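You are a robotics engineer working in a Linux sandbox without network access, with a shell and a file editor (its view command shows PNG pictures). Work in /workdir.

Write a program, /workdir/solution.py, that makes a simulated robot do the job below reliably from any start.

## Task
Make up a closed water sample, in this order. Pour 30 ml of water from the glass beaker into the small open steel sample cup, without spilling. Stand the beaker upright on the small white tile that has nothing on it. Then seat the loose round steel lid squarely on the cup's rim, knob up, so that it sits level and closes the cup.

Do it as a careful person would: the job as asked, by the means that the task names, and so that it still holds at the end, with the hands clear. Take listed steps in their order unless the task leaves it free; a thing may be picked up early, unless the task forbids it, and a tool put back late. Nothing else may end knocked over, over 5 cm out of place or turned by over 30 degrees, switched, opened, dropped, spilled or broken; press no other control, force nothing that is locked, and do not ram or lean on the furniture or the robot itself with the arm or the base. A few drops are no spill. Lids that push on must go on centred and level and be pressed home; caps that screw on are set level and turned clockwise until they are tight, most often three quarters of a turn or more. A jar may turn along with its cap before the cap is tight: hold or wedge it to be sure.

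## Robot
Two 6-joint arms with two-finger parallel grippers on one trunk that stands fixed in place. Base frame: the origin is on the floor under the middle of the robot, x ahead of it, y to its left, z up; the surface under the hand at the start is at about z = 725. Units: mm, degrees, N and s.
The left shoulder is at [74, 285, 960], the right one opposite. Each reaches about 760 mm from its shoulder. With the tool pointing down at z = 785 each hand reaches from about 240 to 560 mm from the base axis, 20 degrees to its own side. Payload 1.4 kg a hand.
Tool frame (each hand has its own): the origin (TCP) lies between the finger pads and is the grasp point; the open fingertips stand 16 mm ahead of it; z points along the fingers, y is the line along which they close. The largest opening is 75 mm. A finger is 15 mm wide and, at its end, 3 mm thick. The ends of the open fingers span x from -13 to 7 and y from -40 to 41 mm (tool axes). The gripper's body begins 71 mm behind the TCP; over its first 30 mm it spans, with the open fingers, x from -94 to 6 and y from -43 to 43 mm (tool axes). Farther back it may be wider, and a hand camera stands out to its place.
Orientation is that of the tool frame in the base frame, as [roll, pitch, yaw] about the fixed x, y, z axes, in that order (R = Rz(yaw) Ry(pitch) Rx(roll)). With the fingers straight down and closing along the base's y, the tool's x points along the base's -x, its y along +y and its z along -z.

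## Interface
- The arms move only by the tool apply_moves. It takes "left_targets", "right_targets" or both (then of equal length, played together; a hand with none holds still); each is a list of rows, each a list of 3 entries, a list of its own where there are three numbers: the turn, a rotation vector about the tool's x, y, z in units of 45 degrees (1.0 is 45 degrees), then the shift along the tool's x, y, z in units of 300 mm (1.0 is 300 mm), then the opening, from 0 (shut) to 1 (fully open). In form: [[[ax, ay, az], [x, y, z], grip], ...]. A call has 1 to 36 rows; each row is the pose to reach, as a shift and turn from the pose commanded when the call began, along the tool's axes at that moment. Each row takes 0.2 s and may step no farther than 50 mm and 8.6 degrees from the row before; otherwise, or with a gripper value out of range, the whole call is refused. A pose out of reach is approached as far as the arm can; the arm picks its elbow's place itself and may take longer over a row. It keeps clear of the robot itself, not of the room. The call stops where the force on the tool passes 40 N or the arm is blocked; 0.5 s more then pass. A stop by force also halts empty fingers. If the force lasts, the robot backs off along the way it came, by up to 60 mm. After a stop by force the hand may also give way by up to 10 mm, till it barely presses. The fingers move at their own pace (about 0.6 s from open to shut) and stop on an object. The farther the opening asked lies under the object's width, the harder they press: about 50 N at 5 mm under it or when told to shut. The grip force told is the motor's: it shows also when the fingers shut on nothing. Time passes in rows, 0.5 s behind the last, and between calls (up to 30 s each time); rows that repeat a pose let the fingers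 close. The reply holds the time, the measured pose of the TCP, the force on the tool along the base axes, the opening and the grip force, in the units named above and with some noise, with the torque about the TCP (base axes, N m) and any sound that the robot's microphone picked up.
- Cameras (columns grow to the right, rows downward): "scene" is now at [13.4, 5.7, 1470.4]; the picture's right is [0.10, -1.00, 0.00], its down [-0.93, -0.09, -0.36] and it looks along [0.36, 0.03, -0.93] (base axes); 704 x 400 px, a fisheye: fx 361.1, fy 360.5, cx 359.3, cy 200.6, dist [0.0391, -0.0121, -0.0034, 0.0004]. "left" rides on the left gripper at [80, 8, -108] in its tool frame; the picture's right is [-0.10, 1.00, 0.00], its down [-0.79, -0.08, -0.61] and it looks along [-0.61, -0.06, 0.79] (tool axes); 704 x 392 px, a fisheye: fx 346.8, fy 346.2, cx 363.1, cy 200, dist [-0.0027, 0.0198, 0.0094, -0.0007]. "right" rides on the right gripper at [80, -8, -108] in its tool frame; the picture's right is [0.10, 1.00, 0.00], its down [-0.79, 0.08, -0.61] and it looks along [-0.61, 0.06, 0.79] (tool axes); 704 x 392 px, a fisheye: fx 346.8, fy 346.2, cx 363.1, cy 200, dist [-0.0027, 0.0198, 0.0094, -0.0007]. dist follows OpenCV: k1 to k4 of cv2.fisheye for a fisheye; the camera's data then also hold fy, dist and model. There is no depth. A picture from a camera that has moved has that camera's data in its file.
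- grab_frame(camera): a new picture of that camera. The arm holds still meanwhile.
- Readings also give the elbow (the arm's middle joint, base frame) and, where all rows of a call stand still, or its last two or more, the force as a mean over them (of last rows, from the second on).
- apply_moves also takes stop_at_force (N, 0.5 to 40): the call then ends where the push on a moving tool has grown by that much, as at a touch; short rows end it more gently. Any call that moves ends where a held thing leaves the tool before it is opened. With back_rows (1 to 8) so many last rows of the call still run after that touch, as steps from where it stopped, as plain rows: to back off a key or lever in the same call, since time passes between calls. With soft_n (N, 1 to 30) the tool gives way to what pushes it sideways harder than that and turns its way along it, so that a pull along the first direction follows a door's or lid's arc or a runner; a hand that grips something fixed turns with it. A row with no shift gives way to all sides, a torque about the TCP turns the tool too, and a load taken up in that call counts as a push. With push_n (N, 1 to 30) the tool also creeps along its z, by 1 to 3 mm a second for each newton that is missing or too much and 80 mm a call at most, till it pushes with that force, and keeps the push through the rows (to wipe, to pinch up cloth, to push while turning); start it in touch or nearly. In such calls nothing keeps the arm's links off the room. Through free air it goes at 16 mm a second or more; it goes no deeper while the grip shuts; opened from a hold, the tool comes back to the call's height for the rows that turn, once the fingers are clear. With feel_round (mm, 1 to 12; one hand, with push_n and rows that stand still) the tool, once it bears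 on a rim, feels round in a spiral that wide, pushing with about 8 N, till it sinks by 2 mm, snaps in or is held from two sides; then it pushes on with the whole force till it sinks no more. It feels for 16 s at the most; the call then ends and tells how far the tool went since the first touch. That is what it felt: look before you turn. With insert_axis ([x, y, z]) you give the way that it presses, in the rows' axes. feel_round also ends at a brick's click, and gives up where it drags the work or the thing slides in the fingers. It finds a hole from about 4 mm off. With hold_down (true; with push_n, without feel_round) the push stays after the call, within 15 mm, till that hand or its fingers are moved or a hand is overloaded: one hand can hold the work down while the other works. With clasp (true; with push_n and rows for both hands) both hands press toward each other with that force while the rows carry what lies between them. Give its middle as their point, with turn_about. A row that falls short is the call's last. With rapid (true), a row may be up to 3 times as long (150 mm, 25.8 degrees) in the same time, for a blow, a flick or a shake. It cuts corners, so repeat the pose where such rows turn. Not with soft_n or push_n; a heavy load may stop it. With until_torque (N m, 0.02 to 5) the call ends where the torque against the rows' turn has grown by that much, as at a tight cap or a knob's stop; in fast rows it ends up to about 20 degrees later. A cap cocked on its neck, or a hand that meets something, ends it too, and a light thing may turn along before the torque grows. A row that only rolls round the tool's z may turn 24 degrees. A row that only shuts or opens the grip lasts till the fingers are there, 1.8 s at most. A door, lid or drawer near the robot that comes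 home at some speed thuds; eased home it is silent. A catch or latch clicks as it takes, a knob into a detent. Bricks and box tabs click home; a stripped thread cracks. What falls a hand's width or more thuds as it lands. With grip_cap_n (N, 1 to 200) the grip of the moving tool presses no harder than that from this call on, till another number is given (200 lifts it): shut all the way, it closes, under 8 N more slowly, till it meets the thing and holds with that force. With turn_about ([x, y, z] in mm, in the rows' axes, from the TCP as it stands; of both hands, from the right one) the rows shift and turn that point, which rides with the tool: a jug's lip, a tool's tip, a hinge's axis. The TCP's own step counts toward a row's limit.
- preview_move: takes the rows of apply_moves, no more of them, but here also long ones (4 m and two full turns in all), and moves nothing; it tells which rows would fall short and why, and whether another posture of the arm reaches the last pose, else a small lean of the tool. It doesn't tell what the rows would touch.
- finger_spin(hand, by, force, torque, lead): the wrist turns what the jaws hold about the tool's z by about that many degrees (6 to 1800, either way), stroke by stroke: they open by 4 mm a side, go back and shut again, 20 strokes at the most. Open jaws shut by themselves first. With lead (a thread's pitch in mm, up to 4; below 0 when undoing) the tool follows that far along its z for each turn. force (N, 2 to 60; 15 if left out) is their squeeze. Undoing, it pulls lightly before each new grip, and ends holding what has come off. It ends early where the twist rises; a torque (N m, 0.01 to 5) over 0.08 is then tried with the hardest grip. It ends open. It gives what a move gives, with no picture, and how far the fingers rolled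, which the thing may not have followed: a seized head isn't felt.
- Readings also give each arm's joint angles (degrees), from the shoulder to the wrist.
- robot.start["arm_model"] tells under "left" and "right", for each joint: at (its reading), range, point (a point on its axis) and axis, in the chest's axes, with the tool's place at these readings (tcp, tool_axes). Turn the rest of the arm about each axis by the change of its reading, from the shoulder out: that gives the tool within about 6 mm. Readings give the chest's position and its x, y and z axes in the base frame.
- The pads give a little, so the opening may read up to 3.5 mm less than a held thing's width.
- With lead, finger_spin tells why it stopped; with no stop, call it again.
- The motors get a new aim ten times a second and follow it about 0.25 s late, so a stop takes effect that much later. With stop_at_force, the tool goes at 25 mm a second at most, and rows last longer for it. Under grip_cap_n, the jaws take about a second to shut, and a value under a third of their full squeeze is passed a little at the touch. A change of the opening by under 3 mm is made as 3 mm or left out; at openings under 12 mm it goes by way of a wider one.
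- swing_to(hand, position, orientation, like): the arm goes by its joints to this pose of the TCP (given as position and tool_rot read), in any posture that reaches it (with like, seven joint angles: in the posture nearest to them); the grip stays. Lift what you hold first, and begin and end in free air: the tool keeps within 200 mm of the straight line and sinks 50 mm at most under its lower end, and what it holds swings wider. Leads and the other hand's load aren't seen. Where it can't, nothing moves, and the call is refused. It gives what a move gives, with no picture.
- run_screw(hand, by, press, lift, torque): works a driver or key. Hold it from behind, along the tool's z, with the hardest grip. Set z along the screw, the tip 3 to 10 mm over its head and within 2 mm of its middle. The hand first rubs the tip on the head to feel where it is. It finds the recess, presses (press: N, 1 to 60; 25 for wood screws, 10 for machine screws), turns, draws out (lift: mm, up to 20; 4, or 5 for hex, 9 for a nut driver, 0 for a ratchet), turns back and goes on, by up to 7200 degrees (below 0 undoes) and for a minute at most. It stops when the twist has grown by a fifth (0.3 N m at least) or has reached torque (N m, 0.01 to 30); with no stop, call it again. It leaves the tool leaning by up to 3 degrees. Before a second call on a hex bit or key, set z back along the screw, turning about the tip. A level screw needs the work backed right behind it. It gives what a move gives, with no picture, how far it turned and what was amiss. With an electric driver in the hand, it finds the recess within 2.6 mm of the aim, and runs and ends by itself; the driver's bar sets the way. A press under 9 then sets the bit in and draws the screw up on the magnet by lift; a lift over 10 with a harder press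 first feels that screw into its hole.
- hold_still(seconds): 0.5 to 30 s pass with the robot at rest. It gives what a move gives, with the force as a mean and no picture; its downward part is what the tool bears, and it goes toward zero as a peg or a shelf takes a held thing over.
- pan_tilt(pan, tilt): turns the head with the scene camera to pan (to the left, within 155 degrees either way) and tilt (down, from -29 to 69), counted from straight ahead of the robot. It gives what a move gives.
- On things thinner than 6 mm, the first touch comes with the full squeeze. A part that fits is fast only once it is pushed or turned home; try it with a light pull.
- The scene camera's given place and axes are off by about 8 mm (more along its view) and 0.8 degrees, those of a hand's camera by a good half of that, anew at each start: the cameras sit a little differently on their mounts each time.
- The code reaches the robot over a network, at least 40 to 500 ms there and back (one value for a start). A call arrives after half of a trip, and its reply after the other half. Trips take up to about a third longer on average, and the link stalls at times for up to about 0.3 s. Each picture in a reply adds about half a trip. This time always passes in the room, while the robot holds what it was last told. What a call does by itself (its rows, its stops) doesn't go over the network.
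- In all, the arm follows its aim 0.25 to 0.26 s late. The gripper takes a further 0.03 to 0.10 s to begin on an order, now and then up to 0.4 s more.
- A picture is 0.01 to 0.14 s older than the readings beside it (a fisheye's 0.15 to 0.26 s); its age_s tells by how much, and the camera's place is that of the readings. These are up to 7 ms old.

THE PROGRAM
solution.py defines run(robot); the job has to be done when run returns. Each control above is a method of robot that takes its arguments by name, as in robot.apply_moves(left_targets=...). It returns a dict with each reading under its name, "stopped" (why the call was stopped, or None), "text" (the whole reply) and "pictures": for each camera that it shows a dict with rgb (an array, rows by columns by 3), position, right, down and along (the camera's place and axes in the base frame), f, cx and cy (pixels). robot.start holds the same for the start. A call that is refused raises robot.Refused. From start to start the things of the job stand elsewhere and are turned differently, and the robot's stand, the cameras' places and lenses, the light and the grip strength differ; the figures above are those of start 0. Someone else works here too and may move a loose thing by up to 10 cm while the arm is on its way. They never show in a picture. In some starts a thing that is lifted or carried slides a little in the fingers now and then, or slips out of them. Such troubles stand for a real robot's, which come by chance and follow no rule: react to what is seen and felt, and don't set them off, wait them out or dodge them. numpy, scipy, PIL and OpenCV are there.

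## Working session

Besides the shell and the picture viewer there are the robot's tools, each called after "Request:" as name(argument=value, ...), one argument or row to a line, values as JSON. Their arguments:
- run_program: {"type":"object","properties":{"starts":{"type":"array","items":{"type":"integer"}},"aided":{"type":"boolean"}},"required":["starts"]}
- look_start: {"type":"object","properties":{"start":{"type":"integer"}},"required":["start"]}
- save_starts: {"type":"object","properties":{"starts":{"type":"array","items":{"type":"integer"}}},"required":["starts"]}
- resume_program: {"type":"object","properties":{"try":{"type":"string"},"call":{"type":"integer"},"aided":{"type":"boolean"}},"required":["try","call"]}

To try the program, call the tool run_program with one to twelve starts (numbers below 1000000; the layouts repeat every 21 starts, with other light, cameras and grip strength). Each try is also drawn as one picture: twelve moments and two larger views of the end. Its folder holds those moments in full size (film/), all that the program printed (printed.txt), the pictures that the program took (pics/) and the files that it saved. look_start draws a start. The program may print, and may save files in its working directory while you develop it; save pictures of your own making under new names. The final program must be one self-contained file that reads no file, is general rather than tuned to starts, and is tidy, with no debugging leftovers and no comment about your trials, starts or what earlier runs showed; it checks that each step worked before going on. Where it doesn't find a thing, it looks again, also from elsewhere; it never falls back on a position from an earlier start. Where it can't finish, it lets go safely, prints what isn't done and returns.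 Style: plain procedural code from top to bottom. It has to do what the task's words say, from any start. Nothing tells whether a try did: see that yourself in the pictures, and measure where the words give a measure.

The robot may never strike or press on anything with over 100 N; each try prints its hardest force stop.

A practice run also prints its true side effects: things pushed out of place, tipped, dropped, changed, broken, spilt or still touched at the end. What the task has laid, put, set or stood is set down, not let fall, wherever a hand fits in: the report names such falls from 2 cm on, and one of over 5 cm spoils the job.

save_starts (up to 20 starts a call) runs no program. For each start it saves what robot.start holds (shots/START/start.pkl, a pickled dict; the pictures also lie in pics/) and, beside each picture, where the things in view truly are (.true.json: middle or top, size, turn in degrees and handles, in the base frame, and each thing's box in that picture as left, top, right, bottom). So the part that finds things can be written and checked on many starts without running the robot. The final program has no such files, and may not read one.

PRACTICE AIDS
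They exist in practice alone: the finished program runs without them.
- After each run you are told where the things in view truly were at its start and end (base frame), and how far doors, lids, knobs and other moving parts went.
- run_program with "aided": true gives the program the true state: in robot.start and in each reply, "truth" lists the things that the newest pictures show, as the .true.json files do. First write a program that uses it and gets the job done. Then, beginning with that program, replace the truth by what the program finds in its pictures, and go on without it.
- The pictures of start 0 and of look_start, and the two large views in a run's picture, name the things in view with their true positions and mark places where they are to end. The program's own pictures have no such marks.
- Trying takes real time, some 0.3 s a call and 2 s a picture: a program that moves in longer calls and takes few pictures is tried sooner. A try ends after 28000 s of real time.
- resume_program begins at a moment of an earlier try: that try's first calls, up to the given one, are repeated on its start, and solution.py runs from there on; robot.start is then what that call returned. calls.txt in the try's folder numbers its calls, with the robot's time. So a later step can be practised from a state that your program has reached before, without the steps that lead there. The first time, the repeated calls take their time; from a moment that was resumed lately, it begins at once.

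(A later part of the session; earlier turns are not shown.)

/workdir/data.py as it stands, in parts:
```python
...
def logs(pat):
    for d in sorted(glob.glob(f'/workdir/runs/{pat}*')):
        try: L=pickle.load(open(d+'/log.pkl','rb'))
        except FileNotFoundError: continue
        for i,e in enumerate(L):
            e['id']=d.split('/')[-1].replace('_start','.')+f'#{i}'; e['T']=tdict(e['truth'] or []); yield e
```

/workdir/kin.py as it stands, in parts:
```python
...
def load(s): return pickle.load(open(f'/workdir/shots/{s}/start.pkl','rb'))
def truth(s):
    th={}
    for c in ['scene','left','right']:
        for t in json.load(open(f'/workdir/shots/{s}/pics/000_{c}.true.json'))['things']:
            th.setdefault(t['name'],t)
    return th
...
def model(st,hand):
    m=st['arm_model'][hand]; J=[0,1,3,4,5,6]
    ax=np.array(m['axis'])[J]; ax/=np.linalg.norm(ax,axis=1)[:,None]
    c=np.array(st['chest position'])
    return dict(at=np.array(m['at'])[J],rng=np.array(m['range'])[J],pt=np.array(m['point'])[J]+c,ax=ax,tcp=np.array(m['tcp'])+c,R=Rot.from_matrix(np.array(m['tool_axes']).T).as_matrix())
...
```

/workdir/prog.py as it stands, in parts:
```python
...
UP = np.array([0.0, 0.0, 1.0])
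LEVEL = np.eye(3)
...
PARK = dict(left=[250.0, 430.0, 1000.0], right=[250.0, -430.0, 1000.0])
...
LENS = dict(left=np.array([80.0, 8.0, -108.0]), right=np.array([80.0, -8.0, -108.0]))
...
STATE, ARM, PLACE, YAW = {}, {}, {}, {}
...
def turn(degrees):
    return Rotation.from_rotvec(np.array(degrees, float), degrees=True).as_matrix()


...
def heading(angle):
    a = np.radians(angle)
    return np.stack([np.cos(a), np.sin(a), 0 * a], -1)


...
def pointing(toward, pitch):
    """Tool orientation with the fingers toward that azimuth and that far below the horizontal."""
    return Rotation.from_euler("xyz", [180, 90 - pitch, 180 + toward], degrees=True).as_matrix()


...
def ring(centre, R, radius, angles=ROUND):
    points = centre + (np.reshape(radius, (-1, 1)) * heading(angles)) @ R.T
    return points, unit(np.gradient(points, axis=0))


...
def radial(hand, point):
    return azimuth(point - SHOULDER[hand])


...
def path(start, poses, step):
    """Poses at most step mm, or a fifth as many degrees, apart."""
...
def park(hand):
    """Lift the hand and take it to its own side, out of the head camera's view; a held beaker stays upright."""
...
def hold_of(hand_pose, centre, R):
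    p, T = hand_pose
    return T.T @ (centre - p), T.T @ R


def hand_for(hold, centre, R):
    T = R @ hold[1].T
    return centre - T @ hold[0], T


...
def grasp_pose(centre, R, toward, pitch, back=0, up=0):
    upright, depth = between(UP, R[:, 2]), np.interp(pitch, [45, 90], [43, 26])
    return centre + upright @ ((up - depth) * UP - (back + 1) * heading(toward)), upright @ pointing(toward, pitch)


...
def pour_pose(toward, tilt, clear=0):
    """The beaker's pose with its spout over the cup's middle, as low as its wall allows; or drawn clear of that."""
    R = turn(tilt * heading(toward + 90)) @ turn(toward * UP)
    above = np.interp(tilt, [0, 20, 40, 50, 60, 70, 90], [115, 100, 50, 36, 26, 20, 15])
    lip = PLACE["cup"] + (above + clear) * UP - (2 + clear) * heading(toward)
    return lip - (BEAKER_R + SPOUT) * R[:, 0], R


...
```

```bash
cd /workdir; s=8; awk '/^way/{n++} n<2' runs/022_start$s/notes.txt | grep -E "^find|^way|^grasp|^turn to|^spout|RESULT|TROUBLE|^hold|^press|^survey" | cut -c1-100;  grep -B7 -A9 TROUBLE runs/022_start$s/notes.txt | cut -c1-150; for s in 16 11 8 9; do echo == $s; awk '/^knob/{f=1} f' runs/022_start$s/notes.txt | grep -E "^knob|^find|press|SEAT|cup=|TROUBLE" | sed 's/"right joints[^"]*",//' | cut -c1-330; done
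```

```text
survey cup [ 400.  -132.5  766. ] 0.95
survey beaker [525.  50. 820.] 0.82
survey lid [ 455.  -375.   728.5] 1.06
survey tile [ 598. -172.  731.] 1.96
find beaker [519.5  40.2 822.8] [-0.6 -1.7  0. ] 0.55
spout -38 lead 0.011
spout -88 lead 0.019
spout -86 lead 0.115
spout -88 lead 0.207
grasp -33.1 34 rel -3.7
TROUBLE the left arm was stopped: stopped in row 4 (left hand): the held thing left the tool; the co
survey cup [ 400.  -132.5  766. ] 0.95
survey beaker [530.   42.5 820. ] 0.82
survey lid [ 455.  -375.   728.5] 1.05
survey tile [ 598. -172.  731.] 1.96
find beaker [525.   32.7 823.4] [ 0.7 -0.9  0. ] 0.51
spout -34 lead 0.011
spout -82 lead 0.007
spout -80 lead 0.086
spout -78 lead 0.081
spout -78 lead 0.143
turn to [416.   41.4 823.6] by -21.0
grasp -40.0 45 rel -10.0
hold [-27.6  -0.2 -29.4] [ 3.8 -0.2  0.1] [ 3.3 -3.2  0. ] 69.0
hold [-28.7   0.3 -32.2] [-1.1  0.5 -2.8] [-2.1  1.   0. ] 69.0
press [  5.8  -4.5 -11.6] [-1.4, 1.1, 4.2] None ["left joints allow a turn about the tool's z of: [9
find beaker [421.1  34.6 820.7] [-3.5 -3.1  0. ] 0.55
spout -98 lead 0.106
spout -100 lead 0.179
grasp -45.0 34 rel -9.0
hold [-36.2  -0.3 -23.1] [-1.1 -0.7  0.6] [-1.8  1.3  0. ] 68.5
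way -136.8 side -54.9
find cup [ 399.5 -137.2  764.5] [0.4 0.5 0. ] 0.84
hold [-36.4   1.2 -25.3] [-0.2  1.5 -2.2] [ 2.4 -2.1  0. ] 68.5
spout -6 lead 0.357
RESULT 27.7
RESULT 30.8
hold [-36.6   1.  -25.7] [-0.1 -0.1 -0.5] [-1.2  0.6  0. ] 68.5
find tile [ 595.7 -182.1  728.2] [-0.7 -0.3  0. ] 0.99
press [ 4.2 -4.3 -7. ] [-5.4, 6.0, 3.2] None ["left joints allow a turn about the tool's z of: [120.
find lid [ 450.6 -381.9  727.8] [-0.6 -0.3  0. ] 0.85
hold [ 6.7  0.4 25.5] [-0.2 -0.3  0.9] [ 0.8 -0.2 -0. ] 10.1
hold [ 6.7 -0.1 25.1] [ 0.  -0.5 -0.4] [0.1 0.1 0. ] 9.9
find cup [ 399.  -137.9  765.5] [0.3 0.2 0. ] 0.78
press [ 2.8  1.4 -6.8] [-3.2, -0.2, 6.9] None ["right joints allow a turn about the tool's z of: [12
hold [ 7.4  0.2 24. ] [-0.4  0.2  0.1] [ 0.7  0.1 -0. ] 9.9
hold [ 7.4  0.1 23.9] [-0.  -0.1 -0.2] [-0.  0.  0.] 9.9
find cup [ 405.  -131.3  765.9] [ 0.4 -0.3  0. ] 0.82
press [-0.2  5.8 -7.5] [-3.5, -2.9, 10.0] None ["right joints allow a turn about the tool's z of: [1
   move left [482.4  62.4 779.2] err [-0.9  0.5 -0.6] [ 0.1  0.4 -0. ] F [0.0, -0.1, 1.6] w 75.0
#10 call 34 t=40.5 left grasp_beaker | 
  follow beaker [516.1  42.  823.9] [-1.6 -1.4  0. ] 0.38
   move left [499.5  52.3 780.2] err [-0.4  1.5 -0.1] [ 0.2 -0.  -0.1] F [1.1, 0.0, 2.6] w 75.0
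#11 call 39 t=44.8 left grasp_beaker | 
  follow beaker [514.9  41.4 823.7] [-1.9 -2.5  0. ] 0.39
   move left [516.   40.6 780.7] err [ 0.3  0.1 -0.4] [ 0.1  0.  -0. ] F [-3.0, 1.7, 1.9] w 75.0
TROUBLE the left arm was stopped: stopped in row 4 (left hand): the held thing left the tool; the commanded pose is now the measured one
   move right [ 250. -430. 1000.] err [ 1.9 -0.2  0.2] [-0.  -0.2  0.2] F [-1.7, 0.8, -0.1] w 75.0
#12 call 47 t=55.8 right calibrate | beaker=[525,34,772]/0/102
mount right [-0.1  0.4  0.3] 0.65
   move left [ 250.  430. 1000.] err [-2.3  4.1 -1.4] [ 0.5  1.3 -0.3] F [0.8, -1.3, 0.0] w 74.3
#13 call 52 t=65.0 left calibrate | 
mount left [-0.8  0.   1.1] 0.68
#14 call 54 t=66.7 scene survey | 
survey cup [ 400.  -132.5  766. ] 0.95
survey beaker [530.   42.5 820. ] 0.82
== 16
knob 21.9 62
find cup [292.4 110.6 770.2] [0.9 0.9 0. ] 0.83
press [-1.   4.3 -6.5] [1.7, -1.9, 7.1] None [ 'the right tool went since the first touch: [-0.9, -0.1, -1.2]']
#69 call 211 t=333.2 right lay_lid | cup=[294,107,746]/0/-11 lid=[297,111,778]/6/-98
#70 call 214 t=338.2 right close_cup | cup=[294,107,746]/0/-12 lid=[296,109,778]/4/-94
SEAT lean 3.7 off [4.6 2.4 4.5]
knob 60.1 62
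find cup [294.6 109.7 770.6] [0.5 1.2 0. ] 0.85
press [ 5.   7.3 -3.3] [-1.1, -1.3, 6.6] None [ 'the right tool went since the first touch: [1.2, 2.5, -0.7]']
#80 call 251 t=399.7 right lay_lid | cup=[297,111,746]/0/-12 lid=[302,118,779]/5/-96
#81 call 254 t=404.9 right close_cup | cup=[299,110,746]/0/-14 lid=[303,113,778]/5/-96
SEAT lean 5.2 off [10.1  5.6  6.4]
knob 59.5 62
find cup [298.9 113.2 771. ] [0.6 1.2 0. ] 0.85
press [-0.4 10.3 -5.9] [0.6, -4.3, 7.7] None [ 'the right tool went since the first touch: [-0.9, 1.8, -0.2]']
#91 call 290 t=465.5 right lay_lid | cup=[305,119,746]/1/-14 lid=[304,119,778]/5/-97
#92 call 293 t=470.6 right close_cup | cup=[305,116,746]/0/-22 lid=[306,116,776]/0/-105
SEAT lean 0.5 off [4.3 6.8 3.2]
== 11
knob 10.7 62
find cup [371.4  71.9 768.2] [ 0.2 -1.   0. ] 0.84
press [ 1.1  6.1 -6.5] [0.6, -2.2, 7.7] None [ 'the right tool went since the first touch: [-0.4, 1.6, -0.8]']
#65 call 202 t=281.4 right lay_lid | cup=[371,69,746]/0/-134 lid=[375,73,779]/5/-127
SEAT lean 5.5 off [2.9 9.1 4.6]
knob 50.5 62
find cup [372.8  73.1 768.4] [ 0.  -1.3  0. ] 0.80
press [ 4.7  3.7 -7.1] [-1.0, 1.8, 8.7] None [ 'the right tool went since the first touch: [2.3, 3.1, -0.5]']
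#76 call 241 t=340.2 right lay_lid | cup=[373,73,746]/0/-132 lid=[374,74,776]/1/-129
#77 call 244 t=344.7 right close_cup | cup=[374,72,746]/0/-133 lid=[375,72,776]/0/-129
SEAT lean 0.1 off [5.9 3.  1.6]
== 8
knob -11.8 62
find cup [ 399.  -137.9  765.5] [0.3 0.2 0. ] 0.78
press [ 2.8  1.4 -6.8] [-3.2, -0.2, 6.9] None [ 'the right tool went since the first touch: [2.9, 1.2, -0.8]']
#81 call 284 t=336.4 right lay_lid | cup=[401,-140,746]/1/-44 lid=[402,-139,776]/1/93
#82 call 287 t=340.8 right close_cup | cup=[405,-131,746]/0/-46 lid=[406,-131,776]/0/96
SEAT lean 0.4 off [9.4 9.8 4.9]
knob 26.2 62
#86 call 306 t=358.6 right check_hold | cup=[404,-133,746]/0/-48 lid=[407,-132,849]/1/96
find cup [ 405.  -131.3  765.9] [ 0.4 -0.3  0. ] 0.82
press [-0.2  5.8 -7.5] [-3.5, -2.9, 10.0] None [ 'the right tool went since the first touch: [0.4, 3.6, 0.0]']
#92 call 322 t=389.2 right lay_lid | cup=[405,-132,747]/3/-51 lid=[405,-130,777]/3/91
#93 call 325 t=393.6 right close_cup | cup=[404,-135,746]/0/-59 lid=[403,-136,776]/0/83
SEAT lean 0.5 off [-0.3 -1.7  2.3]
== 9
knob 3.7 62
find cup [ 483.8 -176.9  767.7] [ 2.4 -0.6  0. ] 0.82
press [ 5.9  4.7 -6.6] [-4.6, -2.2, 9.1] None [ 'the right tool went since the first touch: [1.4, 1.4, -1.0]']
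#84 call 261 t=315.6 right lay_lid | cup=[488,-182,746]/1/121 lid=[492,-181,778]/4/11
#85 call 264 t=319.7 right close_cup | cup=[489,-182,746]/0/121 lid=[489,-181,776]/0/15
SEAT lean 0.8 off [5.4 3.7 2.6]
```

```bash
cd /workdir; cat > t_elb2.py <<'E'
import numpy as np, data
rows=[]
for e in data.logs('02[12]'):
    if e['id'].startswith('022.15'): continue
    for h in ('left','right'):
        j=e['r'].get(h+'_joint angles')
        if j and j[3]<58: rows.append((j[3],e['id'],h,e['tag']))
seen={}
for r in sorted(rows):
    seen.setdefault((r[1].split('#')[0],r[2],r[3]),[]).append(round(r[0]))
for k,v in seen.items(): print(k,v[:8],len(v))
E
python3 t_elb2.py; grep -E "TILT" runs/022_start9/notes.txt | cut -c1-80 | awk 'NR%2==0'; python3 sheet.py 022_start9 "i in (58,68)" 2 1
```

```text
('022.12', 'left', 'sight') [19, 45, 45, 46, 53] 5
('021.12', 'left', 'calibrate') [20, 20] 2
('022.12', 'right', 'watch') [36, 37, 38, 38] 4
('022.12', 'right', 'sight') [36, 37, 38, 38, 38] 5
('022.8', 'left', 'see_beaker') [36, 38, 44, 44, 46, 47, 49, 50] 9
('021.12', 'right', 'watch') [37] 1
('021.12', 'right', 'sight') [37] 1
('022.12', 'left', 'calibrate') [45, 45, 54] 3
('021.12', 'left', 'see_beaker') [46, 47, 52, 53, 54] 5
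('022.8', 'left', 'look_down') [49, 54] 2
('022.9', 'left', 'sight') [50, 52, 54, 56, 56, 56, 57, 57] 14
('022.12', 'left', 'see_beaker') [50, 52, 55, 56, 57, 58] 6
('022.8', 'left', 'sight') [51, 51, 51, 52] 4
('021.2', 'left', 'sight') [52] 1
('022.12', 'left', 'check_hold') [52] 1
('021.12', 'left', 'look_down') [54] 1
('022.12', 'left', 'look_down') [55, 56] 2
('022.9', 'left', 'check_hold') [56] 1
('022.9', 'left', 'watch') [56] 1
('022.9', 'left', 'calibrate') [57] 1
('021.12', 'left', 'sight') [58] 1
('022.11', 'left', 'look_down') [58] 1
('022.11', 'left', 'see_beaker') [58] 1
TILT 49.5 poured 0.0 lip off [1.2 0.3 1.5] [-0.3  0.8  1. ]
TILT 52.5 poured 0.0 lip off [ 2.1 -2.   5.7] [-0.2 -1.1 -0.8]
TILT 55.5 poured 0.0 lip off [ 1.3 -1.8  8.3] [-0.7 -1.  -0.4]
TILT 57.0 poured 0.0 lip off [ 1.2 -0.6  6.4] [-0.5 -0.8 -0.4]
TILT 60.0 poured 0.0 lip off [ 1.  -0.9  0.7] [-0.5 -0.2 -0.2]
TILT 63.0 poured 7.4 lip off [ 1.7 -1.3  2.7] [-0.5 -0.2 -0.5]
TILT 64.1 poured 12.1 lip off [ 1.3 -0.3  1. ] [-0.4 -0.1 -0.3]
TILT 61.6 poured 24.8 lip off [3.6 3.5 2.9] [-1.1  1.3  0.4]
TILT 62.4 poured 25.0 lip off [2.2 1.  5.7] [-1.   0.4  0.2]
TILT 62.7 poured 25.0 lip off [ 2.1 -1.3  8.4] [-0.9 -0.2 -0.1]
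TILT 63.5 poured 25.0 lip off [ 1.4 -1.   5.7] [-0.9 -0.1  0.2]
TILT 64.4 poured 25.6 lip off [ 0.7 -0.6  1.1] [-0.3 -0.3 -0.2]
TILT 64.6 poured 29.2 lip off [ 0.7 -1.2  1.5] [-0.4 -0.5 -0.1]
```

View /workdir/view/s.png

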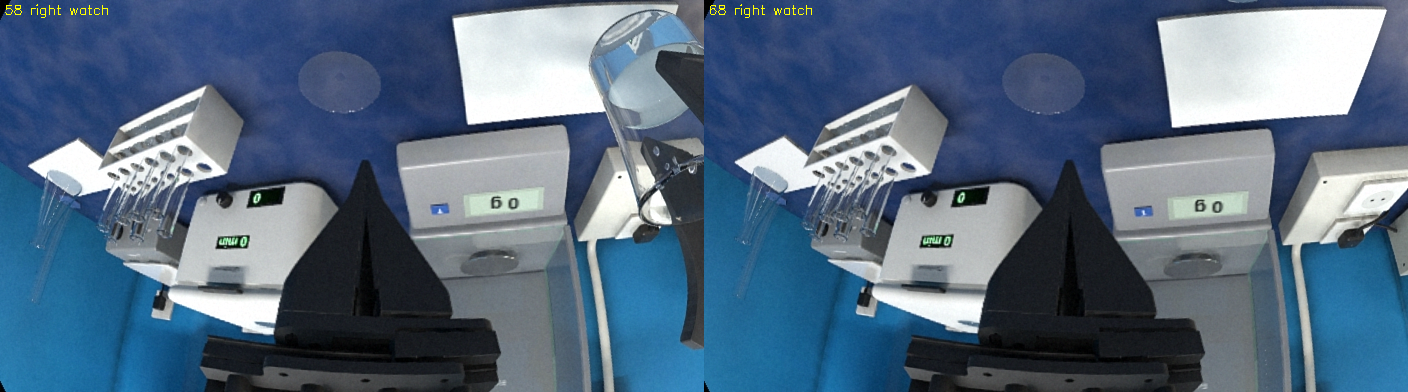

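```bash
cd /workdir; cat > t_lid.py <<'E'
import numpy as np, data,sys
np.set_printoptions(precision=1,suppress=True,linewidth=170)
for pat in sys.argv[1:]:
  last=None;line=''
  for e in data.logs(pat):
    if e['tag'] not in('lay_lid','close_cup'): continue
    T=e['T']
    if 'lid' in T and 'cup' in T:
        d=np.array(T['lid']['centre'])-T['cup']['centre']-[0,0,30]
        line+=' | %s %d,%d,%d/%d'%(e['id'].split('#')[1],*d,T['lid']['tilt'])
    if e['tag']=='close_cup': print(e['id'].split('#')[0],line); line=''
E
python3 t_lid.py 018 019 021 022; python3 - <<'E'
import json,glob
for t in json.load(open('/workdir/shots/0/pics/000_scene.true.json'))['things']:
    if 'cup' in t['name']: print(t)
E
```

```text
018.3  | 62 -1,-13,68/4
018.3  | 63 2,-1,38/0
018.3  | 64 -1,-2,17/1
018.3  | 65 0,0,8/1
018.3  | 66 0,2,0/3
018.3  | 67 -1,-1,0/0
019.2  | 68 38,-18,69/4
019.2  | 69 -2,4,40/1
019.2  | 70 3,0,16/1
019.2  | 74 11,-18,46/4
019.2  | 76 126,-170,66/3
019.2  | 78 111,-166,74/3
019.9  | 53 2,-2,74/2
019.9  | 54 -1,4,39/1
019.9  | 55 0,1,20/1
019.9  | 56 -1,-1,7/0
019.9  | 57 1,0,0/0
019.9  | 58 -1,-1,0/0
021.2  | 53 7,1,72/4 | 54 0,4,37/1 | 55 0,1,19/1 | 56 -2,-2,4/1 | 57 1,1,1/2 | 58 0,0,0/0
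021.5  | 72 6,-3,64/4 | 73 -1,0,34/2 | 74 1,1,19/1 | 75 -1,-1,6/1 | 76 1,0,1/2 | 77 0,1,0/0
022.11  | 61 -2,-7,72/1 | 62 -1,-1,37/0 | 63 0,0,20/0 | 64 1,-1,7/0 | 65 4,4,3/5 | 66 3,4,2/5
022.11  | 72 0,-1,73/2 | 73 1,0,40/1 | 74 0,0,19/0 | 75 -1,-1,6/0 | 76 1,1,0/1 | 77 1,0,0/0
022.16  | 65 -2,1,68/1 | 66 -1,1,39/1 | 67 1,0,20/1 | 68 2,0,6/1 | 69 3,4,2/6 | 70 2,2,2/4
022.16  | 76 -3,2,74/1 | 77 -1,-1,36/1 | 78 0,-2,17/1 | 79 2,2,4/1 | 80 5,7,3/5 | 81 4,3,2/5
022.16  | 87 -6,-4,67/2 | 88 -1,0,39/1 | 89 1,0,19/1 | 90 0,0,6/1 | 91 -1,0,2/5 | 92 1,0,0/0
022.8  | 77 2,1,76/1 | 78 -2,1,39/1 | 79 -2,1,18/0 | 80 0,-1,5/0 | 81 1,1,0/1 | 82 1,0,0/0
022.8  | 88 -8,-8,74/1 | 89 -1,-1,38/0 | 90 -1,-1,19/1 | 91 -1,0,7/1 | 92 0,2,0/3 | 93 -1,-1,0/0
022.9  | 80 1,-1,74/2 | 81 -3,2,38/1 | 82 0,1,20/1 | 83 -1,-1,7/0 | 84 4,1,2/4 | 85 0,1,0/0
{'name': 'steel sample cup', 'centre': [375.0, -151.0, 746.0], 'size': [62.0, 59.0, 41.0], 'yaw': -48.0, 'tilt': 0, 'foot_top_z': [725.0, 766.0], 'box': [431, 159, 459, 191]}
{'name': 'flat cup lid', 'centre': [308.0, -347.0, 737.0], 'size': [64.0, 64.0, 25.0], 'yaw': -122.0, 'tilt': 0, 'foot_top_z': [725.0, 750.0], 'box': [510, 202, 536, 228]}
{'name': 'sixth sample cup rim', 'top': [375.0, -151.0, 766.0], 'size': [8.0, 8.0], 'yaw': -163.0}
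```

```bash
cd /workdir; awk '/^knob/{n++} n==1' runs/022_start16/notes.txt | cut -c1-150 | tail -24; python3 sheet.py 022_start16 "i in (65,66,67,68,69,70)" 3 2 "(220,20,520,250)"
```

```text
#63 call 197 t=296.7 right check_hold | lid=[432,-152,850]/1/-139
  follow lid [ 432.9 -149.9  839.8] [-0.6  0.4  0. ] 0.61
hold [ 7.1  0.4 24.8] [0.3 0.2 0.1] [-0.4 -0.5  0. ] 10.1
   move right [288.7 105.4 866.3] err [0.2 0.3 1.1] [ 0.  -0.1 -0. ] F [-1.8, -2.1, 0.3] w 10.1
#64 call 201 t=303.3 right check_hold | lid=[290,108,844]/1/-98
  follow lid [291.6 110.5 840.5] [-0.6  0.3  0. ] 0.70
hold [ 5.9 -0.1 24.8] [-1.2 -0.5 -0.1] [-0.3  0.6  0. ] 10.1
#65 call 202 t=303.3 right lay_lid | 
find cup [292.4 110.6 770.2] [0.9 0.9 0. ] 0.83
   move right [290.2 103.9 834.8] err [ 0.2 -0.7 -0.4] [ 0.1 -0.  -0.2] F [-3.6, -3.8, 1.0] w 10.1
#66 call 205 t=309.5 right lay_lid | lid=[291,108,815]/1/-97
  follow lid [292.6 110.6 810.3] [1.  0.8 0. ] 0.73
  follow cup [293.5 110.4 769.8] [0.9 0.8 0. ] 0.85
   move right [291.2 104.1 814.8] err [-0.7  0.  -1.1] [-0.   0.   0.1] F [-0.9, -1.4, 1.7] w 10.1
#67 call 207 t=311.8 right lay_lid | lid=[293,107,796]/1/-98
  follow lid [294.7 110.3 791. ] [1.1 1.  0. ] 0.67
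  follow cup [293.3 111.  769.3] [1.  0.8 0. ] 0.60
   move right [290.6 104.6 803.1] err [-0.4 -0.8  0.4] [ 0.  -0.3 -0. ] F [0.0, -0.8, 2.1] w 10.1
#68 call 209 t=314.0 right lay_lid | lid=[294,107,782]/1/-98
press [-1.   4.3 -6.5] [1.7, -1.9, 7.1] None ["right joints allow a turn about the tool's z of: [10.0, -50.0]", 'the right tool went since the first t
#69 call 211 t=333.2 right lay_lid | cup=[294,107,746]/0/-11 lid=[297,111,778]/6/-98
#70 call 214 t=338.2 right close_cup | cup=[294,107,746]/0/-12 lid=[296,109,778]/4/-94
  follow lid [298.  113.3 773.8] [ 2.5 -2.7  0. ] 0.62
SEAT lean 3.7 off [4.6 2.4 4.5]
```

View /workdir/view/s.png

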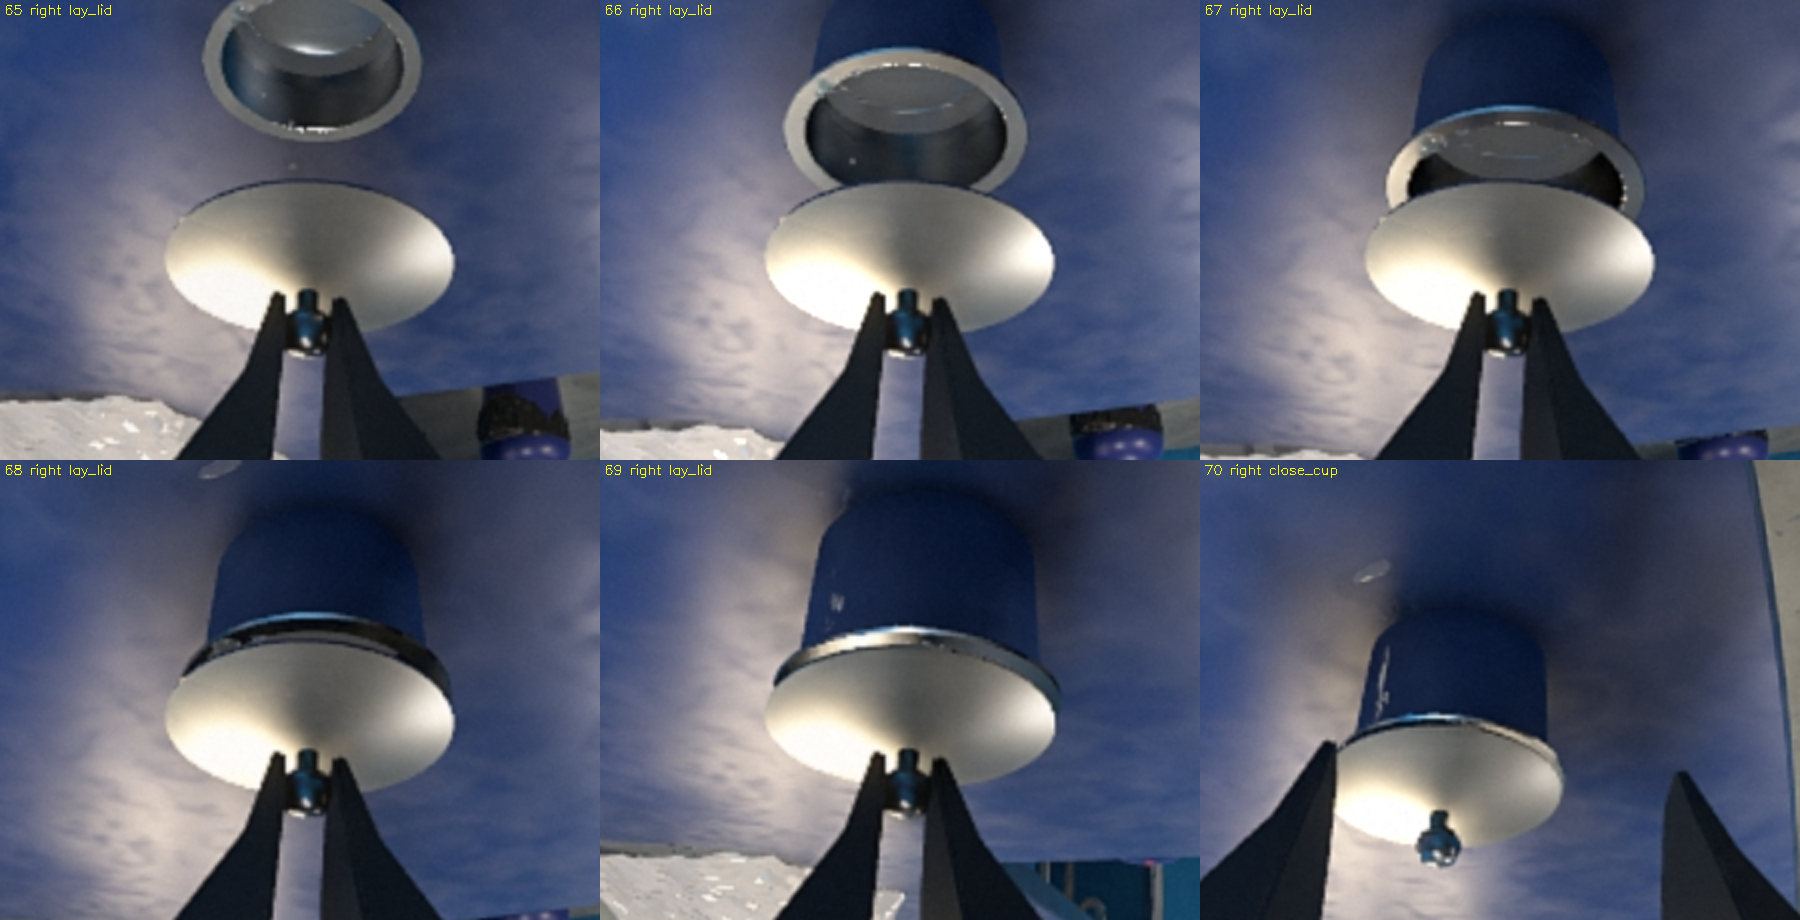

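```bash
cd /workdir; cat exp_head.py; cat > solution.py <<'E'
import sys; sys.path.insert(0,'/workdir')
import numpy as np, prog, kin
from prog import *
def run(robot):
    STATE.update(robot=robot, reply=robot.start, poured=0)
    for hand in PARK: ARM[hand] = {"grip": 1, "hold": None, "mount": np.zeros(3), "mount quality": 0}
    park("right"); park("left")
    c=np.array([400,100,820.]); 
    ARM['left']['hold']=hold_of(grasp_pose(c,LEVEL,0,34),c,turn(-55*UP))
    def ok(ps): return "every row is in reach" in robot.preview_move(**rows('left',ps))["text"]
    f=open('out.txt','w')
    for s in (15,16,9,2,5,0):
        cup=np.array(kin.truth(s)['steel sample cup']['centre'],float); cup[2]=766; PLACE['cup']=cup
        line=f'{s} {cup[:2]} rad {radial("left",cup):.0f}:'
        for off in (-95,-85,-75,-65,-55,-45,-35):
            tw=radial('left',cup)+off
            poses=[hand_for(ARM['left']['hold'],*pour_pose(tw,*st)) for st in ((0,25),(40,25),(55,0),(75,0))]
            res=[]
            for way in (heading(180),heading(radial('left',cup))):
                lo,hi=-1,8
                while hi-lo>1:
                    m=(lo+hi)//2
                    if ok([(p+12*m*way,R) for p,R in poses]): lo=m
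                    else: hi=m
                res.append(12*lo)
            line+=f'  {off}:{res[0]}/{res[1]}'
        print(line,file=f,flush=True)
E
```

```text
import sys; sys.path.insert(0,'/workdir')
import wrap as W, prog
from prog import *
def note(*a): prog.note(*a)
def T(name):
    r=STATE['robot']; e=[e for e in r.log if e['truth']]
    for tr in [x['truth'] for x in e[::-1]]+[r.start['truth']]:
        for t in tr:
            if W.NAMES.get(t['name'])==name: return t
def begin(robot):
    STATE.update(robot=robot, reply=robot.start)
    for hand in PARK: ARM[hand] = {"aim": pose(hand)[1], "grip": 1, "mount": np.zeros(3), "mount quality": 0}
    for hand in PARK: park(hand); calibrate(hand)
    for k in SHAPE: PLACE[k]=at_height(T(k)['centre'],HEIGHT[k])
    PLACE['tile']=at_height(T('tile')['centre'],TILE_H); YAW['tile']=T('tile')['yaw']
def run(robot):
    W.MAIN=main; W.run(robot)
```

Request:
run_program(
  starts=[15],
  aided=true,
)

```text
start 15: the program ran to its end; ended at 39 s after 298 calls; force stops 0; side effects: none; picture: runs/023_start15/film.png
truly, at the start (base frame, mm): lab beaker middle [343.0, 171.0, 772.0], turned 158.0 degrees; steel sample cup middle [241.0, -90.0, 746.0], turned 66.0 degrees; small white tile middle [463.0, -61.0, 728.0], turned -90.0 degrees; flat cup lid middle [206.0, -237.0, 737.0], turned 76.0 degrees; sixth sample cup rim top [241.0, -90.0, 766.0], turned -49.0 degrees; watch glass middle [490.0, -310.0, 730.0], turned -90.0 degrees; test tube middle [465.0, -462.0, 804.0], turned 161.0 degrees; test tube middle [466.0, -493.0, 804.0], turned 161.0 degrees; test tube middle [500.0, -491.0, 804.0], turned 147.0 degrees; test tube middle [468.0, -523.0, 804.0], turned 161.0 degrees
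truly, at the end (base frame, mm): lab beaker middle [343.0, 171.0, 772.0], turned 158.0 degrees; steel sample cup middle [241.0, -90.0, 746.0], turned 66.0 degrees; small white tile middle [463.0, -61.0, 728.0], turned -90.0 degrees; flat cup lid middle [206.0, -237.0, 737.0], turned 76.0 degrees; sixth sample cup rim top [241.0, -90.0, 766.0], turned -49.0 degrees; test tube middle [465.0, -462.0, 804.0], turned 161.0 degrees; test tube middle [466.0, -493.0, 804.0], turned 161.0 degrees; test tube middle [468.0, -523.0, 804.0], turned 161.0 degrees; test tube middle [500.0, -491.0, 804.0], turned 147.0 degrees; test tube middle [475.0, -583.0, 804.0], turned 110.0 degrees; test tube middle [506.0, -551.0, 804.0], turned 111.0 degrees; test tube rack middle [490.0, -540.0, 762.0], turned -87.0 degrees; test tube middle [507.0, -611.0, 804.0], turned 147.0 degrees; watch glass middle [490.0, -310.0, 730.0], turned -90.0 degrees; napkin pack middle [569.0, 373.0, 776.0], turned -81.0 degrees
```

```bash
cd /workdir; cat runs/023_start15/out.txt; cp wrap.py solution.py
```

```text
15 [241. -90.] rad -65:  -95:-12/84  -85:-12/84  -75:-12/84  -65:0/84  -55:0/84  -45:0/84  -35:-12/-12
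16 [292. 107.] rad -40:  -95:48/84  -85:48/84  -75:48/84  -65:36/84  -55:12/84  -45:-12/84  -35:-12/-12
9 [ 484. -182.] rad -49:  -95:84/0  -85:84/24  -75:84/12  -65:84/-12  -55:-12/-12  -45:-12/-12  -35:-12/-12
2 [ 416. -163.] rad -52:  -95:84/48  -85:84/84  -75:84/60  -65:84/36  -55:84/12  -45:-12/-12  -35:-12/-12
5 [330.  -5.] rad -48:  -95:84/84  -85:84/84  -75:84/84  -65:84/84  -55:72/84  -45:36/84  -35:12/84
0 [ 375. -151.] rad -55:  -95:84/84  -85:84/84  -75:84/84  -65:84/72  -55:84/48  -45:84/12  -35:-12/-12
```

```bash
cd /workdir; grep -E "^way|^grasp|^plan|RESULT" runs/019_start15/notes.txt | head -5; python3 - <<'E'
import kin
print(sorted([(tuple(int(v) for v in kin.truth(s)['steel sample cup']['centre'][:2]),s) for s in range(21) if 'steel sample cup' in kin.truth(s)]))
E
cat > solution.py <<'E'
import sys; sys.path.insert(0,'/workdir')
import numpy as np, prog, kin
from prog import *
def run(robot):
    STATE.update(robot=robot, reply=robot.start, poured=0)
    for hand in PARK: ARM[hand] = {"grip": 1, "hold": None, "mount": np.zeros(3), "mount quality": 0}
    park("right"); park("left")
    c=np.array([400,100,820.]); 
    def ok(ps): return "every row is in reach" in robot.preview_move(**rows('left',ps))["text"]
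    f=open('out.txt','w')
    for s in (15,16):
      for side in (-75,-55,-35,-15,5,30):
        ARM['left']['hold']=hold_of(grasp_pose(c,LEVEL,0,34),c,turn(side*UP))
        cup=np.array(kin.truth(s)['steel sample cup']['centre'],float); cup[2]=766; PLACE['cup']=cup
        line=f'{s} side {side}:'
        for off in (-65,-50,-35,-20,-5):
            tw=radial('left',cup)+off+side
            poses=[hand_for(ARM['left']['hold'],*pour_pose(tw,*st)) for st in ((0,25),(40,25),(55,0),(75,0))]
            res=[]
            for way in (heading(180),heading(radial('left',cup))):
                lo,hi=-1,8
                while hi-lo>1:
                    m=(lo+hi)//2
                    if ok([(p+12*m*way,R) for p,R in poses]): lo=m
                    else: hi=m
                res.append(12*lo)
            line+=f'  f{off}(t{tw:.0f}):{res[0]}/{res[1]}'
        print(line,file=f,flush=True)
E
```

```text
grasp -44.4 35 spout -26.1
way -53.2 -118 side -35.0
RESULT 26.6
RESULT 30.0
[((241, -90), 15), ((292, 107), 16), ((298, -60), 14), ((327, -49), 4), ((330, -94), 19), ((330, -5), 5), ((332, -82), 3), ((351, 65), 20), ((352, 78), 17), ((353, -41), 7), ((356, -82), 10), ((370, 67), 11), ((375, -151), 0), ((378, -39), 13), ((387, 9), 12), ((398, -140), 8), ((412, -167), 18), ((416, -163), 2), ((416, 17), 6), ((439, 44), 1), ((484, -182), 9)]
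```

Request:
run_program(
  starts=[15],
  aided=true,
)

```text
start 15: the program ran to its end; ended at 50 s after 405 calls; force stops 0; side effects: none; picture: runs/024_start15/film.png
truly, at the start (base frame, mm): lab beaker middle [343.0, 171.0, 772.0], turned 158.0 degrees; steel sample cup middle [241.0, -90.0, 746.0], turned 66.0 degrees; small white tile middle [463.0, -61.0, 728.0], turned -90.0 degrees; flat cup lid middle [206.0, -237.0, 737.0], turned 76.0 degrees; sixth sample cup rim top [241.0, -90.0, 766.0], turned -49.0 degrees; watch glass middle [490.0, -310.0, 730.0], turned -90.0 degrees; test tube middle [465.0, -462.0, 804.0], turned 161.0 degrees; test tube middle [466.0, -493.0, 804.0], turned 161.0 degrees; test tube middle [500.0, -491.0, 804.0], turned 147.0 degrees; test tube middle [468.0, -523.0, 804.0], turned 161.0 degrees
truly, at the end (base frame, mm): lab beaker middle [343.0, 171.0, 772.0], turned 158.0 degrees; steel sample cup middle [241.0, -90.0, 746.0], turned 66.0 degrees; small white tile middle [463.0, -61.0, 728.0], turned -90.0 degrees; flat cup lid middle [206.0, -237.0, 737.0], turned 76.0 degrees; sixth sample cup rim top [241.0, -90.0, 766.0], turned -49.0 degrees; test tube middle [465.0, -462.0, 804.0], turned 161.0 degrees; test tube middle [466.0, -493.0, 804.0], turned 161.0 degrees; test tube middle [468.0, -523.0, 804.0], turned 161.0 degrees; test tube middle [500.0, -491.0, 804.0], turned 147.0 degrees; test tube middle [475.0, -583.0, 804.0], turned 110.0 degrees; test tube middle [506.0, -551.0, 804.0], turned 111.0 degrees; test tube rack middle [490.0, -540.0, 762.0], turned -87.0 degrees; test tube middle [507.0, -611.0, 804.0], turned 147.0 degrees; watch glass middle [490.0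, -310.0, 730.0], turned -90.0 degrees; napkin pack middle [569.0, 373.0, 776.0], turned -81.0 degrees
```

```bash
cd /workdir; cat runs/024_start15/out.txt; cp solution.py exp_pour.py; cp wrap.py solution.py
```

```text
15 side -75:  f-65(t-205):12/84  f-50(t-190):0/84  f-35(t-175):-12/84  f-20(t-160):-12/-12  f-5(t-145):-12/-12
15 side -55:  f-65(t-185):0/84  f-50(t-170):0/84  f-35(t-155):-12/84  f-20(t-140):-12/84  f-5(t-125):0/84
15 side -35:  f-65(t-165):0/84  f-50(t-150):-12/84  f-35(t-135):-12/84  f-20(t-120):-12/84  f-5(t-105):0/84
15 side -15:  f-65(t-145):-12/84  f-50(t-130):-12/84  f-35(t-115):-12/84  f-20(t-100):0/72  f-5(t-85):-12/48
15 side 5:  f-65(t-125):-12/48  f-50(t-110):0/36  f-35(t-95):0/24  f-20(t-80):12/24  f-5(t-65):-12/-12
15 side 30:  f-65(t-100):-12/-12  f-50(t-85):-12/-12  f-35(t-70):-12/-12  f-20(t-55):-12/-12  f-5(t-40):-12/-12
16 side -75:  f-65(t-180):-12/84  f-50(t-165):-12/-12  f-35(t-150):-12/-12  f-20(t-135):-12/84  f-5(t-120):-12/84
16 side -55:  f-65(t-160):48/84  f-50(t-145):48/84  f-35(t-130):48/84  f-20(t-115):48/84  f-5(t-100):24/84
16 side -35:  f-65(t-140):36/84  f-50(t-125):48/84  f-35(t-110):48/84  f-20(t-95):48/84  f-5(t-80):0/84
16 side -15:  f-65(t-120):36/84  f-50(t-105):48/84  f-35(t-90):48/84  f-20(t-75):24/84  f-5(t-60):-12/84
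16 side 5:  f-65(t-100):60/84  f-50(t-85):60/84  f-35(t-70):48/84  f-20(t-55):0/84  f-5(t-40):-12/-12
16 side 30:  f-65(t-75):60/72  f-50(t-60):36/84  f-35(t-45):24/84  f-20(t-30):-12/84  f-5(t-15):-12/-12
```

```bash
cd /workdir; cat > solution.py <<'E'
import sys; sys.path.insert(0,'/workdir')
import numpy as np, prog, kin
from prog import *
np.set_printoptions(precision=0,suppress=True,linewidth=170)
def run(robot):
    STATE.update(robot=robot, reply=robot.start, poured=0)
    for hand in PARK: ARM[hand] = {"grip": 1, "hold": None, "mount": np.zeros(3), "mount quality": 0}
    park("right"); park("left")
    c=np.array([400,100,820.]); 
    def txt(ps): return robot.preview_move(**rows('left',ps))["text"]
    def ok(ps): return "every row is in reach" in txt(ps)
    f=open('out.txt','w')
    m=kin.model(robot.start,'left')
    cup=np.array([241,-90,766.]); PLACE['cup']=cup
    for pitch,side,off in ((34,-55,-65),(34,-55,-30),(34,-55,-5),(34,-35,-5),(34,-15,-20),(34,5,-20),(34,20,-35),(45,-55,-5),(45,-55,-30),(45,-55,-60),(45,-35,-10),(45,-75,-50),(45,-75,-5)):
        ARM['left']['hold']=hold_of(grasp_pose(c,LEVEL,0,pitch),c,turn(side*UP))
        tw=radial('left',cup)+off+side
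        line=f'p{pitch} side {side} f{off} t{tw:.0f}:'
        q=[60,30,100,0,90,0]
        for st in ((0,25),(40,25),(55,0),(70,0)):
            p,R=hand_for(ARM['left']['hold'],*pour_pose(tw,*st))
            lo,hi=-4,8
            while hi-lo>1:
                k=(lo+hi)//2
                if ok([(p+[100,0,40],R),(p+12*k*heading(180),R)]): lo=k
                else: hi=k
            q,e=kin.ik(m,p,R,q); _,_,P,_=kin.fk(m,q)
            line+=f' | {12*lo} w{P[3][[0,2]]} c{(p+R@LENS["left"])[[0,2]]}'
        print(line,file=f,flush=True)
    print(txt([(p+[100,0,40],R),(p+12*hi*heading(180),R)])[:400],file=f,flush=True)
E
```

```text
(no output)
```

Request:
run_program(
  starts=[15],
  aided=true,
)

```text
start 15: the program ran to its end; ended at 27 s after 195 calls; force stops 0; side effects: none; picture: runs/025_start15/film.png
truly, at the start (base frame, mm): lab beaker middle [343.0, 171.0, 772.0], turned 158.0 degrees; steel sample cup middle [241.0, -90.0, 746.0], turned 66.0 degrees; small white tile middle [463.0, -61.0, 728.0], turned -90.0 degrees; flat cup lid middle [206.0, -237.0, 737.0], turned 76.0 degrees; sixth sample cup rim top [241.0, -90.0, 766.0], turned -49.0 degrees; watch glass middle [490.0, -310.0, 730.0], turned -90.0 degrees; test tube middle [465.0, -462.0, 804.0], turned 161.0 degrees; test tube middle [466.0, -493.0, 804.0], turned 161.0 degrees; test tube middle [500.0, -491.0, 804.0], turned 147.0 degrees; test tube middle [468.0, -523.0, 804.0], turned 161.0 degrees
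truly, at the end (base frame, mm): lab beaker middle [343.0, 171.0, 772.0], turned 158.0 degrees; steel sample cup middle [241.0, -90.0, 746.0], turned 66.0 degrees; small white tile middle [463.0, -61.0, 728.0], turned -90.0 degrees; flat cup lid middle [206.0, -237.0, 737.0], turned 76.0 degrees; sixth sample cup rim top [241.0, -90.0, 766.0], turned -49.0 degrees; test tube middle [465.0, -462.0, 804.0], turned 161.0 degrees; test tube middle [466.0, -493.0, 804.0], turned 161.0 degrees; test tube middle [468.0, -523.0, 804.0], turned 161.0 degrees; test tube middle [500.0, -491.0, 804.0], turned 147.0 degrees; test tube middle [475.0, -583.0, 804.0], turned 110.0 degrees; test tube middle [506.0, -551.0, 804.0], turned 111.0 degrees; test tube rack middle [490.0, -540.0, 762.0], turned -87.0 degrees; test tube middle [507.0, -611.0, 804.0], turned 147.0 degrees; watch glass middle [490.0, -310.0, 730.0], turned -90.0 degrees; napkin pack middle [569.0, 373.0, 776.0], turned -81.0 degrees
```

```bash
cd /workdir; cat runs/025_start15/out.txt; cp solution.py exp_pour2.py; cp wrap.py solution.py
```

```text
p34 side -55 f-65 t-185: | -48 w[ 374. 1066.] c[399. 857.] | 84 w[ 274. 1035.] c[401. 882.] | 12 w[214. 985.] c[362. 869.] | 12 w[180. 960.] c[340. 884.]
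p34 side -55 f-30 t-150: | 84 w[ 271. 1046.] c[317. 857.] | 60 w[ 211. 1028.] c[320. 882.] | 0 w[167. 986.] c[285. 869.] | -12 w[142. 967.] c[266. 884.]
p34 side -55 f-5 t-125: | 60 w[ 202. 1035.] c[240. 857.] | 36 w[ 174. 1031.] c[241. 882.] | 0 w[149. 995.] c[218. 869.] | 0 w[133. 981.] c[206. 884.]
p34 side -35 f-5 t-105: | 36 w[ 183. 1035.] c[219. 857.] | 12 w[ 183. 1058.] c[218. 902.] | 0 w[ 174. 1026.] c[206. 894.] | 0 w[ 169. 1013.] c[199. 913.]
p34 side -15 f-20 t-100: | 48 w[ 206. 1040.] c[249. 857.] | 24 w[ 215. 1072.] c[247. 913.] | 12 w[ 211. 1041.] c[239. 908.] | 0 w[ 210. 1028.] c[233. 929.]
p34 side 5 f-20 t-80: | 24 w[ 185. 1039.] c[226. 857.] | 12 w[ 227. 1076.] c[228. 914.] | 12 w[ 248. 1045.] c[236. 909.] | -48 w[ 264. 1029.] c[242. 930.]
p34 side 20 f-35 t-80: | 24 w[ 217. 1047.] c[262. 857.] | 12 w[ 261. 1074.] c[263. 908.] | 24 w[ 281. 1039.] c[271. 902.] | -48 w[ 297. 1021.] c[276. 921.]
p45 side -55 f-5 t-125: | 72 w[ 218. 1065.] c[240. 883.] | 36 w[ 184. 1044.] c[232. 901.] | 12 w[ 157. 1000.] c[207. 883.] | 0 w[142. 978.] c[192. 892.]
p45 side -55 f-30 t-150: | 84 w[ 277. 1073.] c[317. 883.] | 60 w[ 208. 1038.] c[305. 901.] | 0 w[162. 991.] c[267. 883.] | 0 w[137. 966.] c[245. 892.]
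p45 side -55 f-60 t-180: | 84 w[ 346. 1084.] c[389. 883.] | 72 w[ 244. 1039.] c[376. 901.] | 0 w[186. 984.] c[332. 883.] | -12 w[155. 953.] c[306. 892.]
p45 side -35 f-10 t-110: | 60 w[ 211. 1066.] c[236. 883.] | 24 w[ 200. 1063.] c[229. 921.] | 12 w[ 185. 1021.] c[212. 908.] | 0 w[177. 997.] c[201. 921.]
p45 side -75 f-50 t-190: | 84 w[ 323. 1080.] c[369. 883.] | 60 w[ 231. 1011.] c[365. 875.] | 0 w[179. 948.] c[329. 849.] | 0 w[155. 909.] c[314. 853.]
p45 side -75 f-5 t-145: | 84 w[ 233. 1065.] c[256. 883.] | 48 w[ 177. 1015.] c[253. 875.] | 12 w[139. 963.] c[223. 849.] | -48 w[120. 933.] c[210. 853.]
left hand would fall short: row 2 (row 2: the arm would meet the robot's body; short by 6.0 mm and 0.0 degrees; no clear posture reaches the last pose from here; it does with the tool turned by [3.0, 15.0, -1.0] degrees about the base axes)
```

```bash
cd /workdir; cat > solution.py <<'E'
import sys; sys.path.insert(0,'/workdir')
import numpy as np, prog, kin
from prog import *
np.set_printoptions(precision=0,suppress=True,linewidth=170)
def run(robot):
    STATE.update(robot=robot, reply=robot.start, poured=0)
    for hand in PARK: ARM[hand] = {"grip": 1, "hold": None, "mount": np.zeros(3), "mount quality": 0}
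    park("right"); park("left")
    c=np.array([400,100,820.]); 
    def txt(ps): return robot.preview_move(**rows('left',ps))["text"]
    def ok(ps): return "every row is in reach" in txt(ps)
    f=open('out.txt','w')
    cup=np.array([241,-90,766.]); PLACE['cup']=cup
    print('f offsets',list(range(-95,30,15)),file=f)
    for pitch in (25,34,48):
      for side in (-90,-70,-55,-35,-15,5,25,45,65,90):
        ARM['left']['hold']=hold_of(grasp_pose(c,LEVEL,0,pitch),c,turn(side*UP))
        line=f'p{pitch} side {side:4d}:'
        for off in range(-95,30,15):
            tw=radial('left',cup)+off+side
            poses=[hand_for(ARM['left']['hold'],*pour_pose(tw,*st)) for st in ((20,25),(40,25),(55,0),(72,0))]
            poses.insert(0,(poses[0][0]+[80,0,30],poses[0][1]))
            m='  .'
            for k in (10,20,30,40,50):
                if not ok([(p+k*heading(180),R) for p,R in poses]): break
                m='%3d'%k
            cc,R=pour_pose(tw,72); x=ring(cc-95*R[:,2],R,34)[0][:,0].min()
            line+=m+('!' if x<175 and m!='  .' else ' ')
        print(line,file=f,flush=True)
    R=pointing(-90,90)
    for z in (760,790,820,850,880,910,940):
        lo,hi=60,300
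        while hi-lo>4:
            x=(lo+hi)/2
            if ok([(np.array([330,0,z]),pointing(0,90)),(np.array([x,0,z]),pointing(0,90))]): hi=x
            else: lo=x
        print(z,hi,file=f,flush=True)
E
```

```text
(no output)
```

Request:
run_program(
  starts=[15],
  aided=true,
)

```text
start 15: the program ran to its end; ended at 44 s after 346 calls; force stops 0; side effects: none; picture: runs/026_start15/film.png
truly, at the start (base frame, mm): lab beaker middle [343.0, 171.0, 772.0], turned 158.0 degrees; steel sample cup middle [241.0, -90.0, 746.0], turned 66.0 degrees; small white tile middle [463.0, -61.0, 728.0], turned -90.0 degrees; flat cup lid middle [206.0, -237.0, 737.0], turned 76.0 degrees; sixth sample cup rim top [241.0, -90.0, 766.0], turned -49.0 degrees; watch glass middle [490.0, -310.0, 730.0], turned -90.0 degrees; test tube middle [465.0, -462.0, 804.0], turned 161.0 degrees; test tube middle [466.0, -493.0, 804.0], turned 161.0 degrees; test tube middle [500.0, -491.0, 804.0], turned 147.0 degrees; test tube middle [468.0, -523.0, 804.0], turned 161.0 degrees
truly, at the end (base frame, mm): lab beaker middle [343.0, 171.0, 772.0], turned 158.0 degrees; steel sample cup middle [241.0, -90.0, 746.0], turned 66.0 degrees; small white tile middle [463.0, -61.0, 728.0], turned -90.0 degrees; flat cup lid middle [206.0, -237.0, 737.0], turned 76.0 degrees; sixth sample cup rim top [241.0, -90.0, 766.0], turned -49.0 degrees; test tube middle [465.0, -462.0, 804.0], turned 161.0 degrees; test tube middle [466.0, -493.0, 804.0], turned 161.0 degrees; test tube middle [468.0, -523.0, 804.0], turned 161.0 degrees; test tube middle [500.0, -491.0, 804.0], turned 147.0 degrees; test tube middle [475.0, -583.0, 804.0], turned 110.0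 degrees; test tube middle [506.0, -551.0, 804.0], turned 111.0 degrees; test tube rack middle [490.0, -540.0, 762.0], turned -87.0 degrees; test tube middle [507.0, -611.0, 804.0], turned 147.0 degrees; watch glass middle [490.0, -310.0, 730.0], turned -90.0 degrees; napkin pack middle [569.0, 373.0, 776.0], turned -81.0 degrees
```

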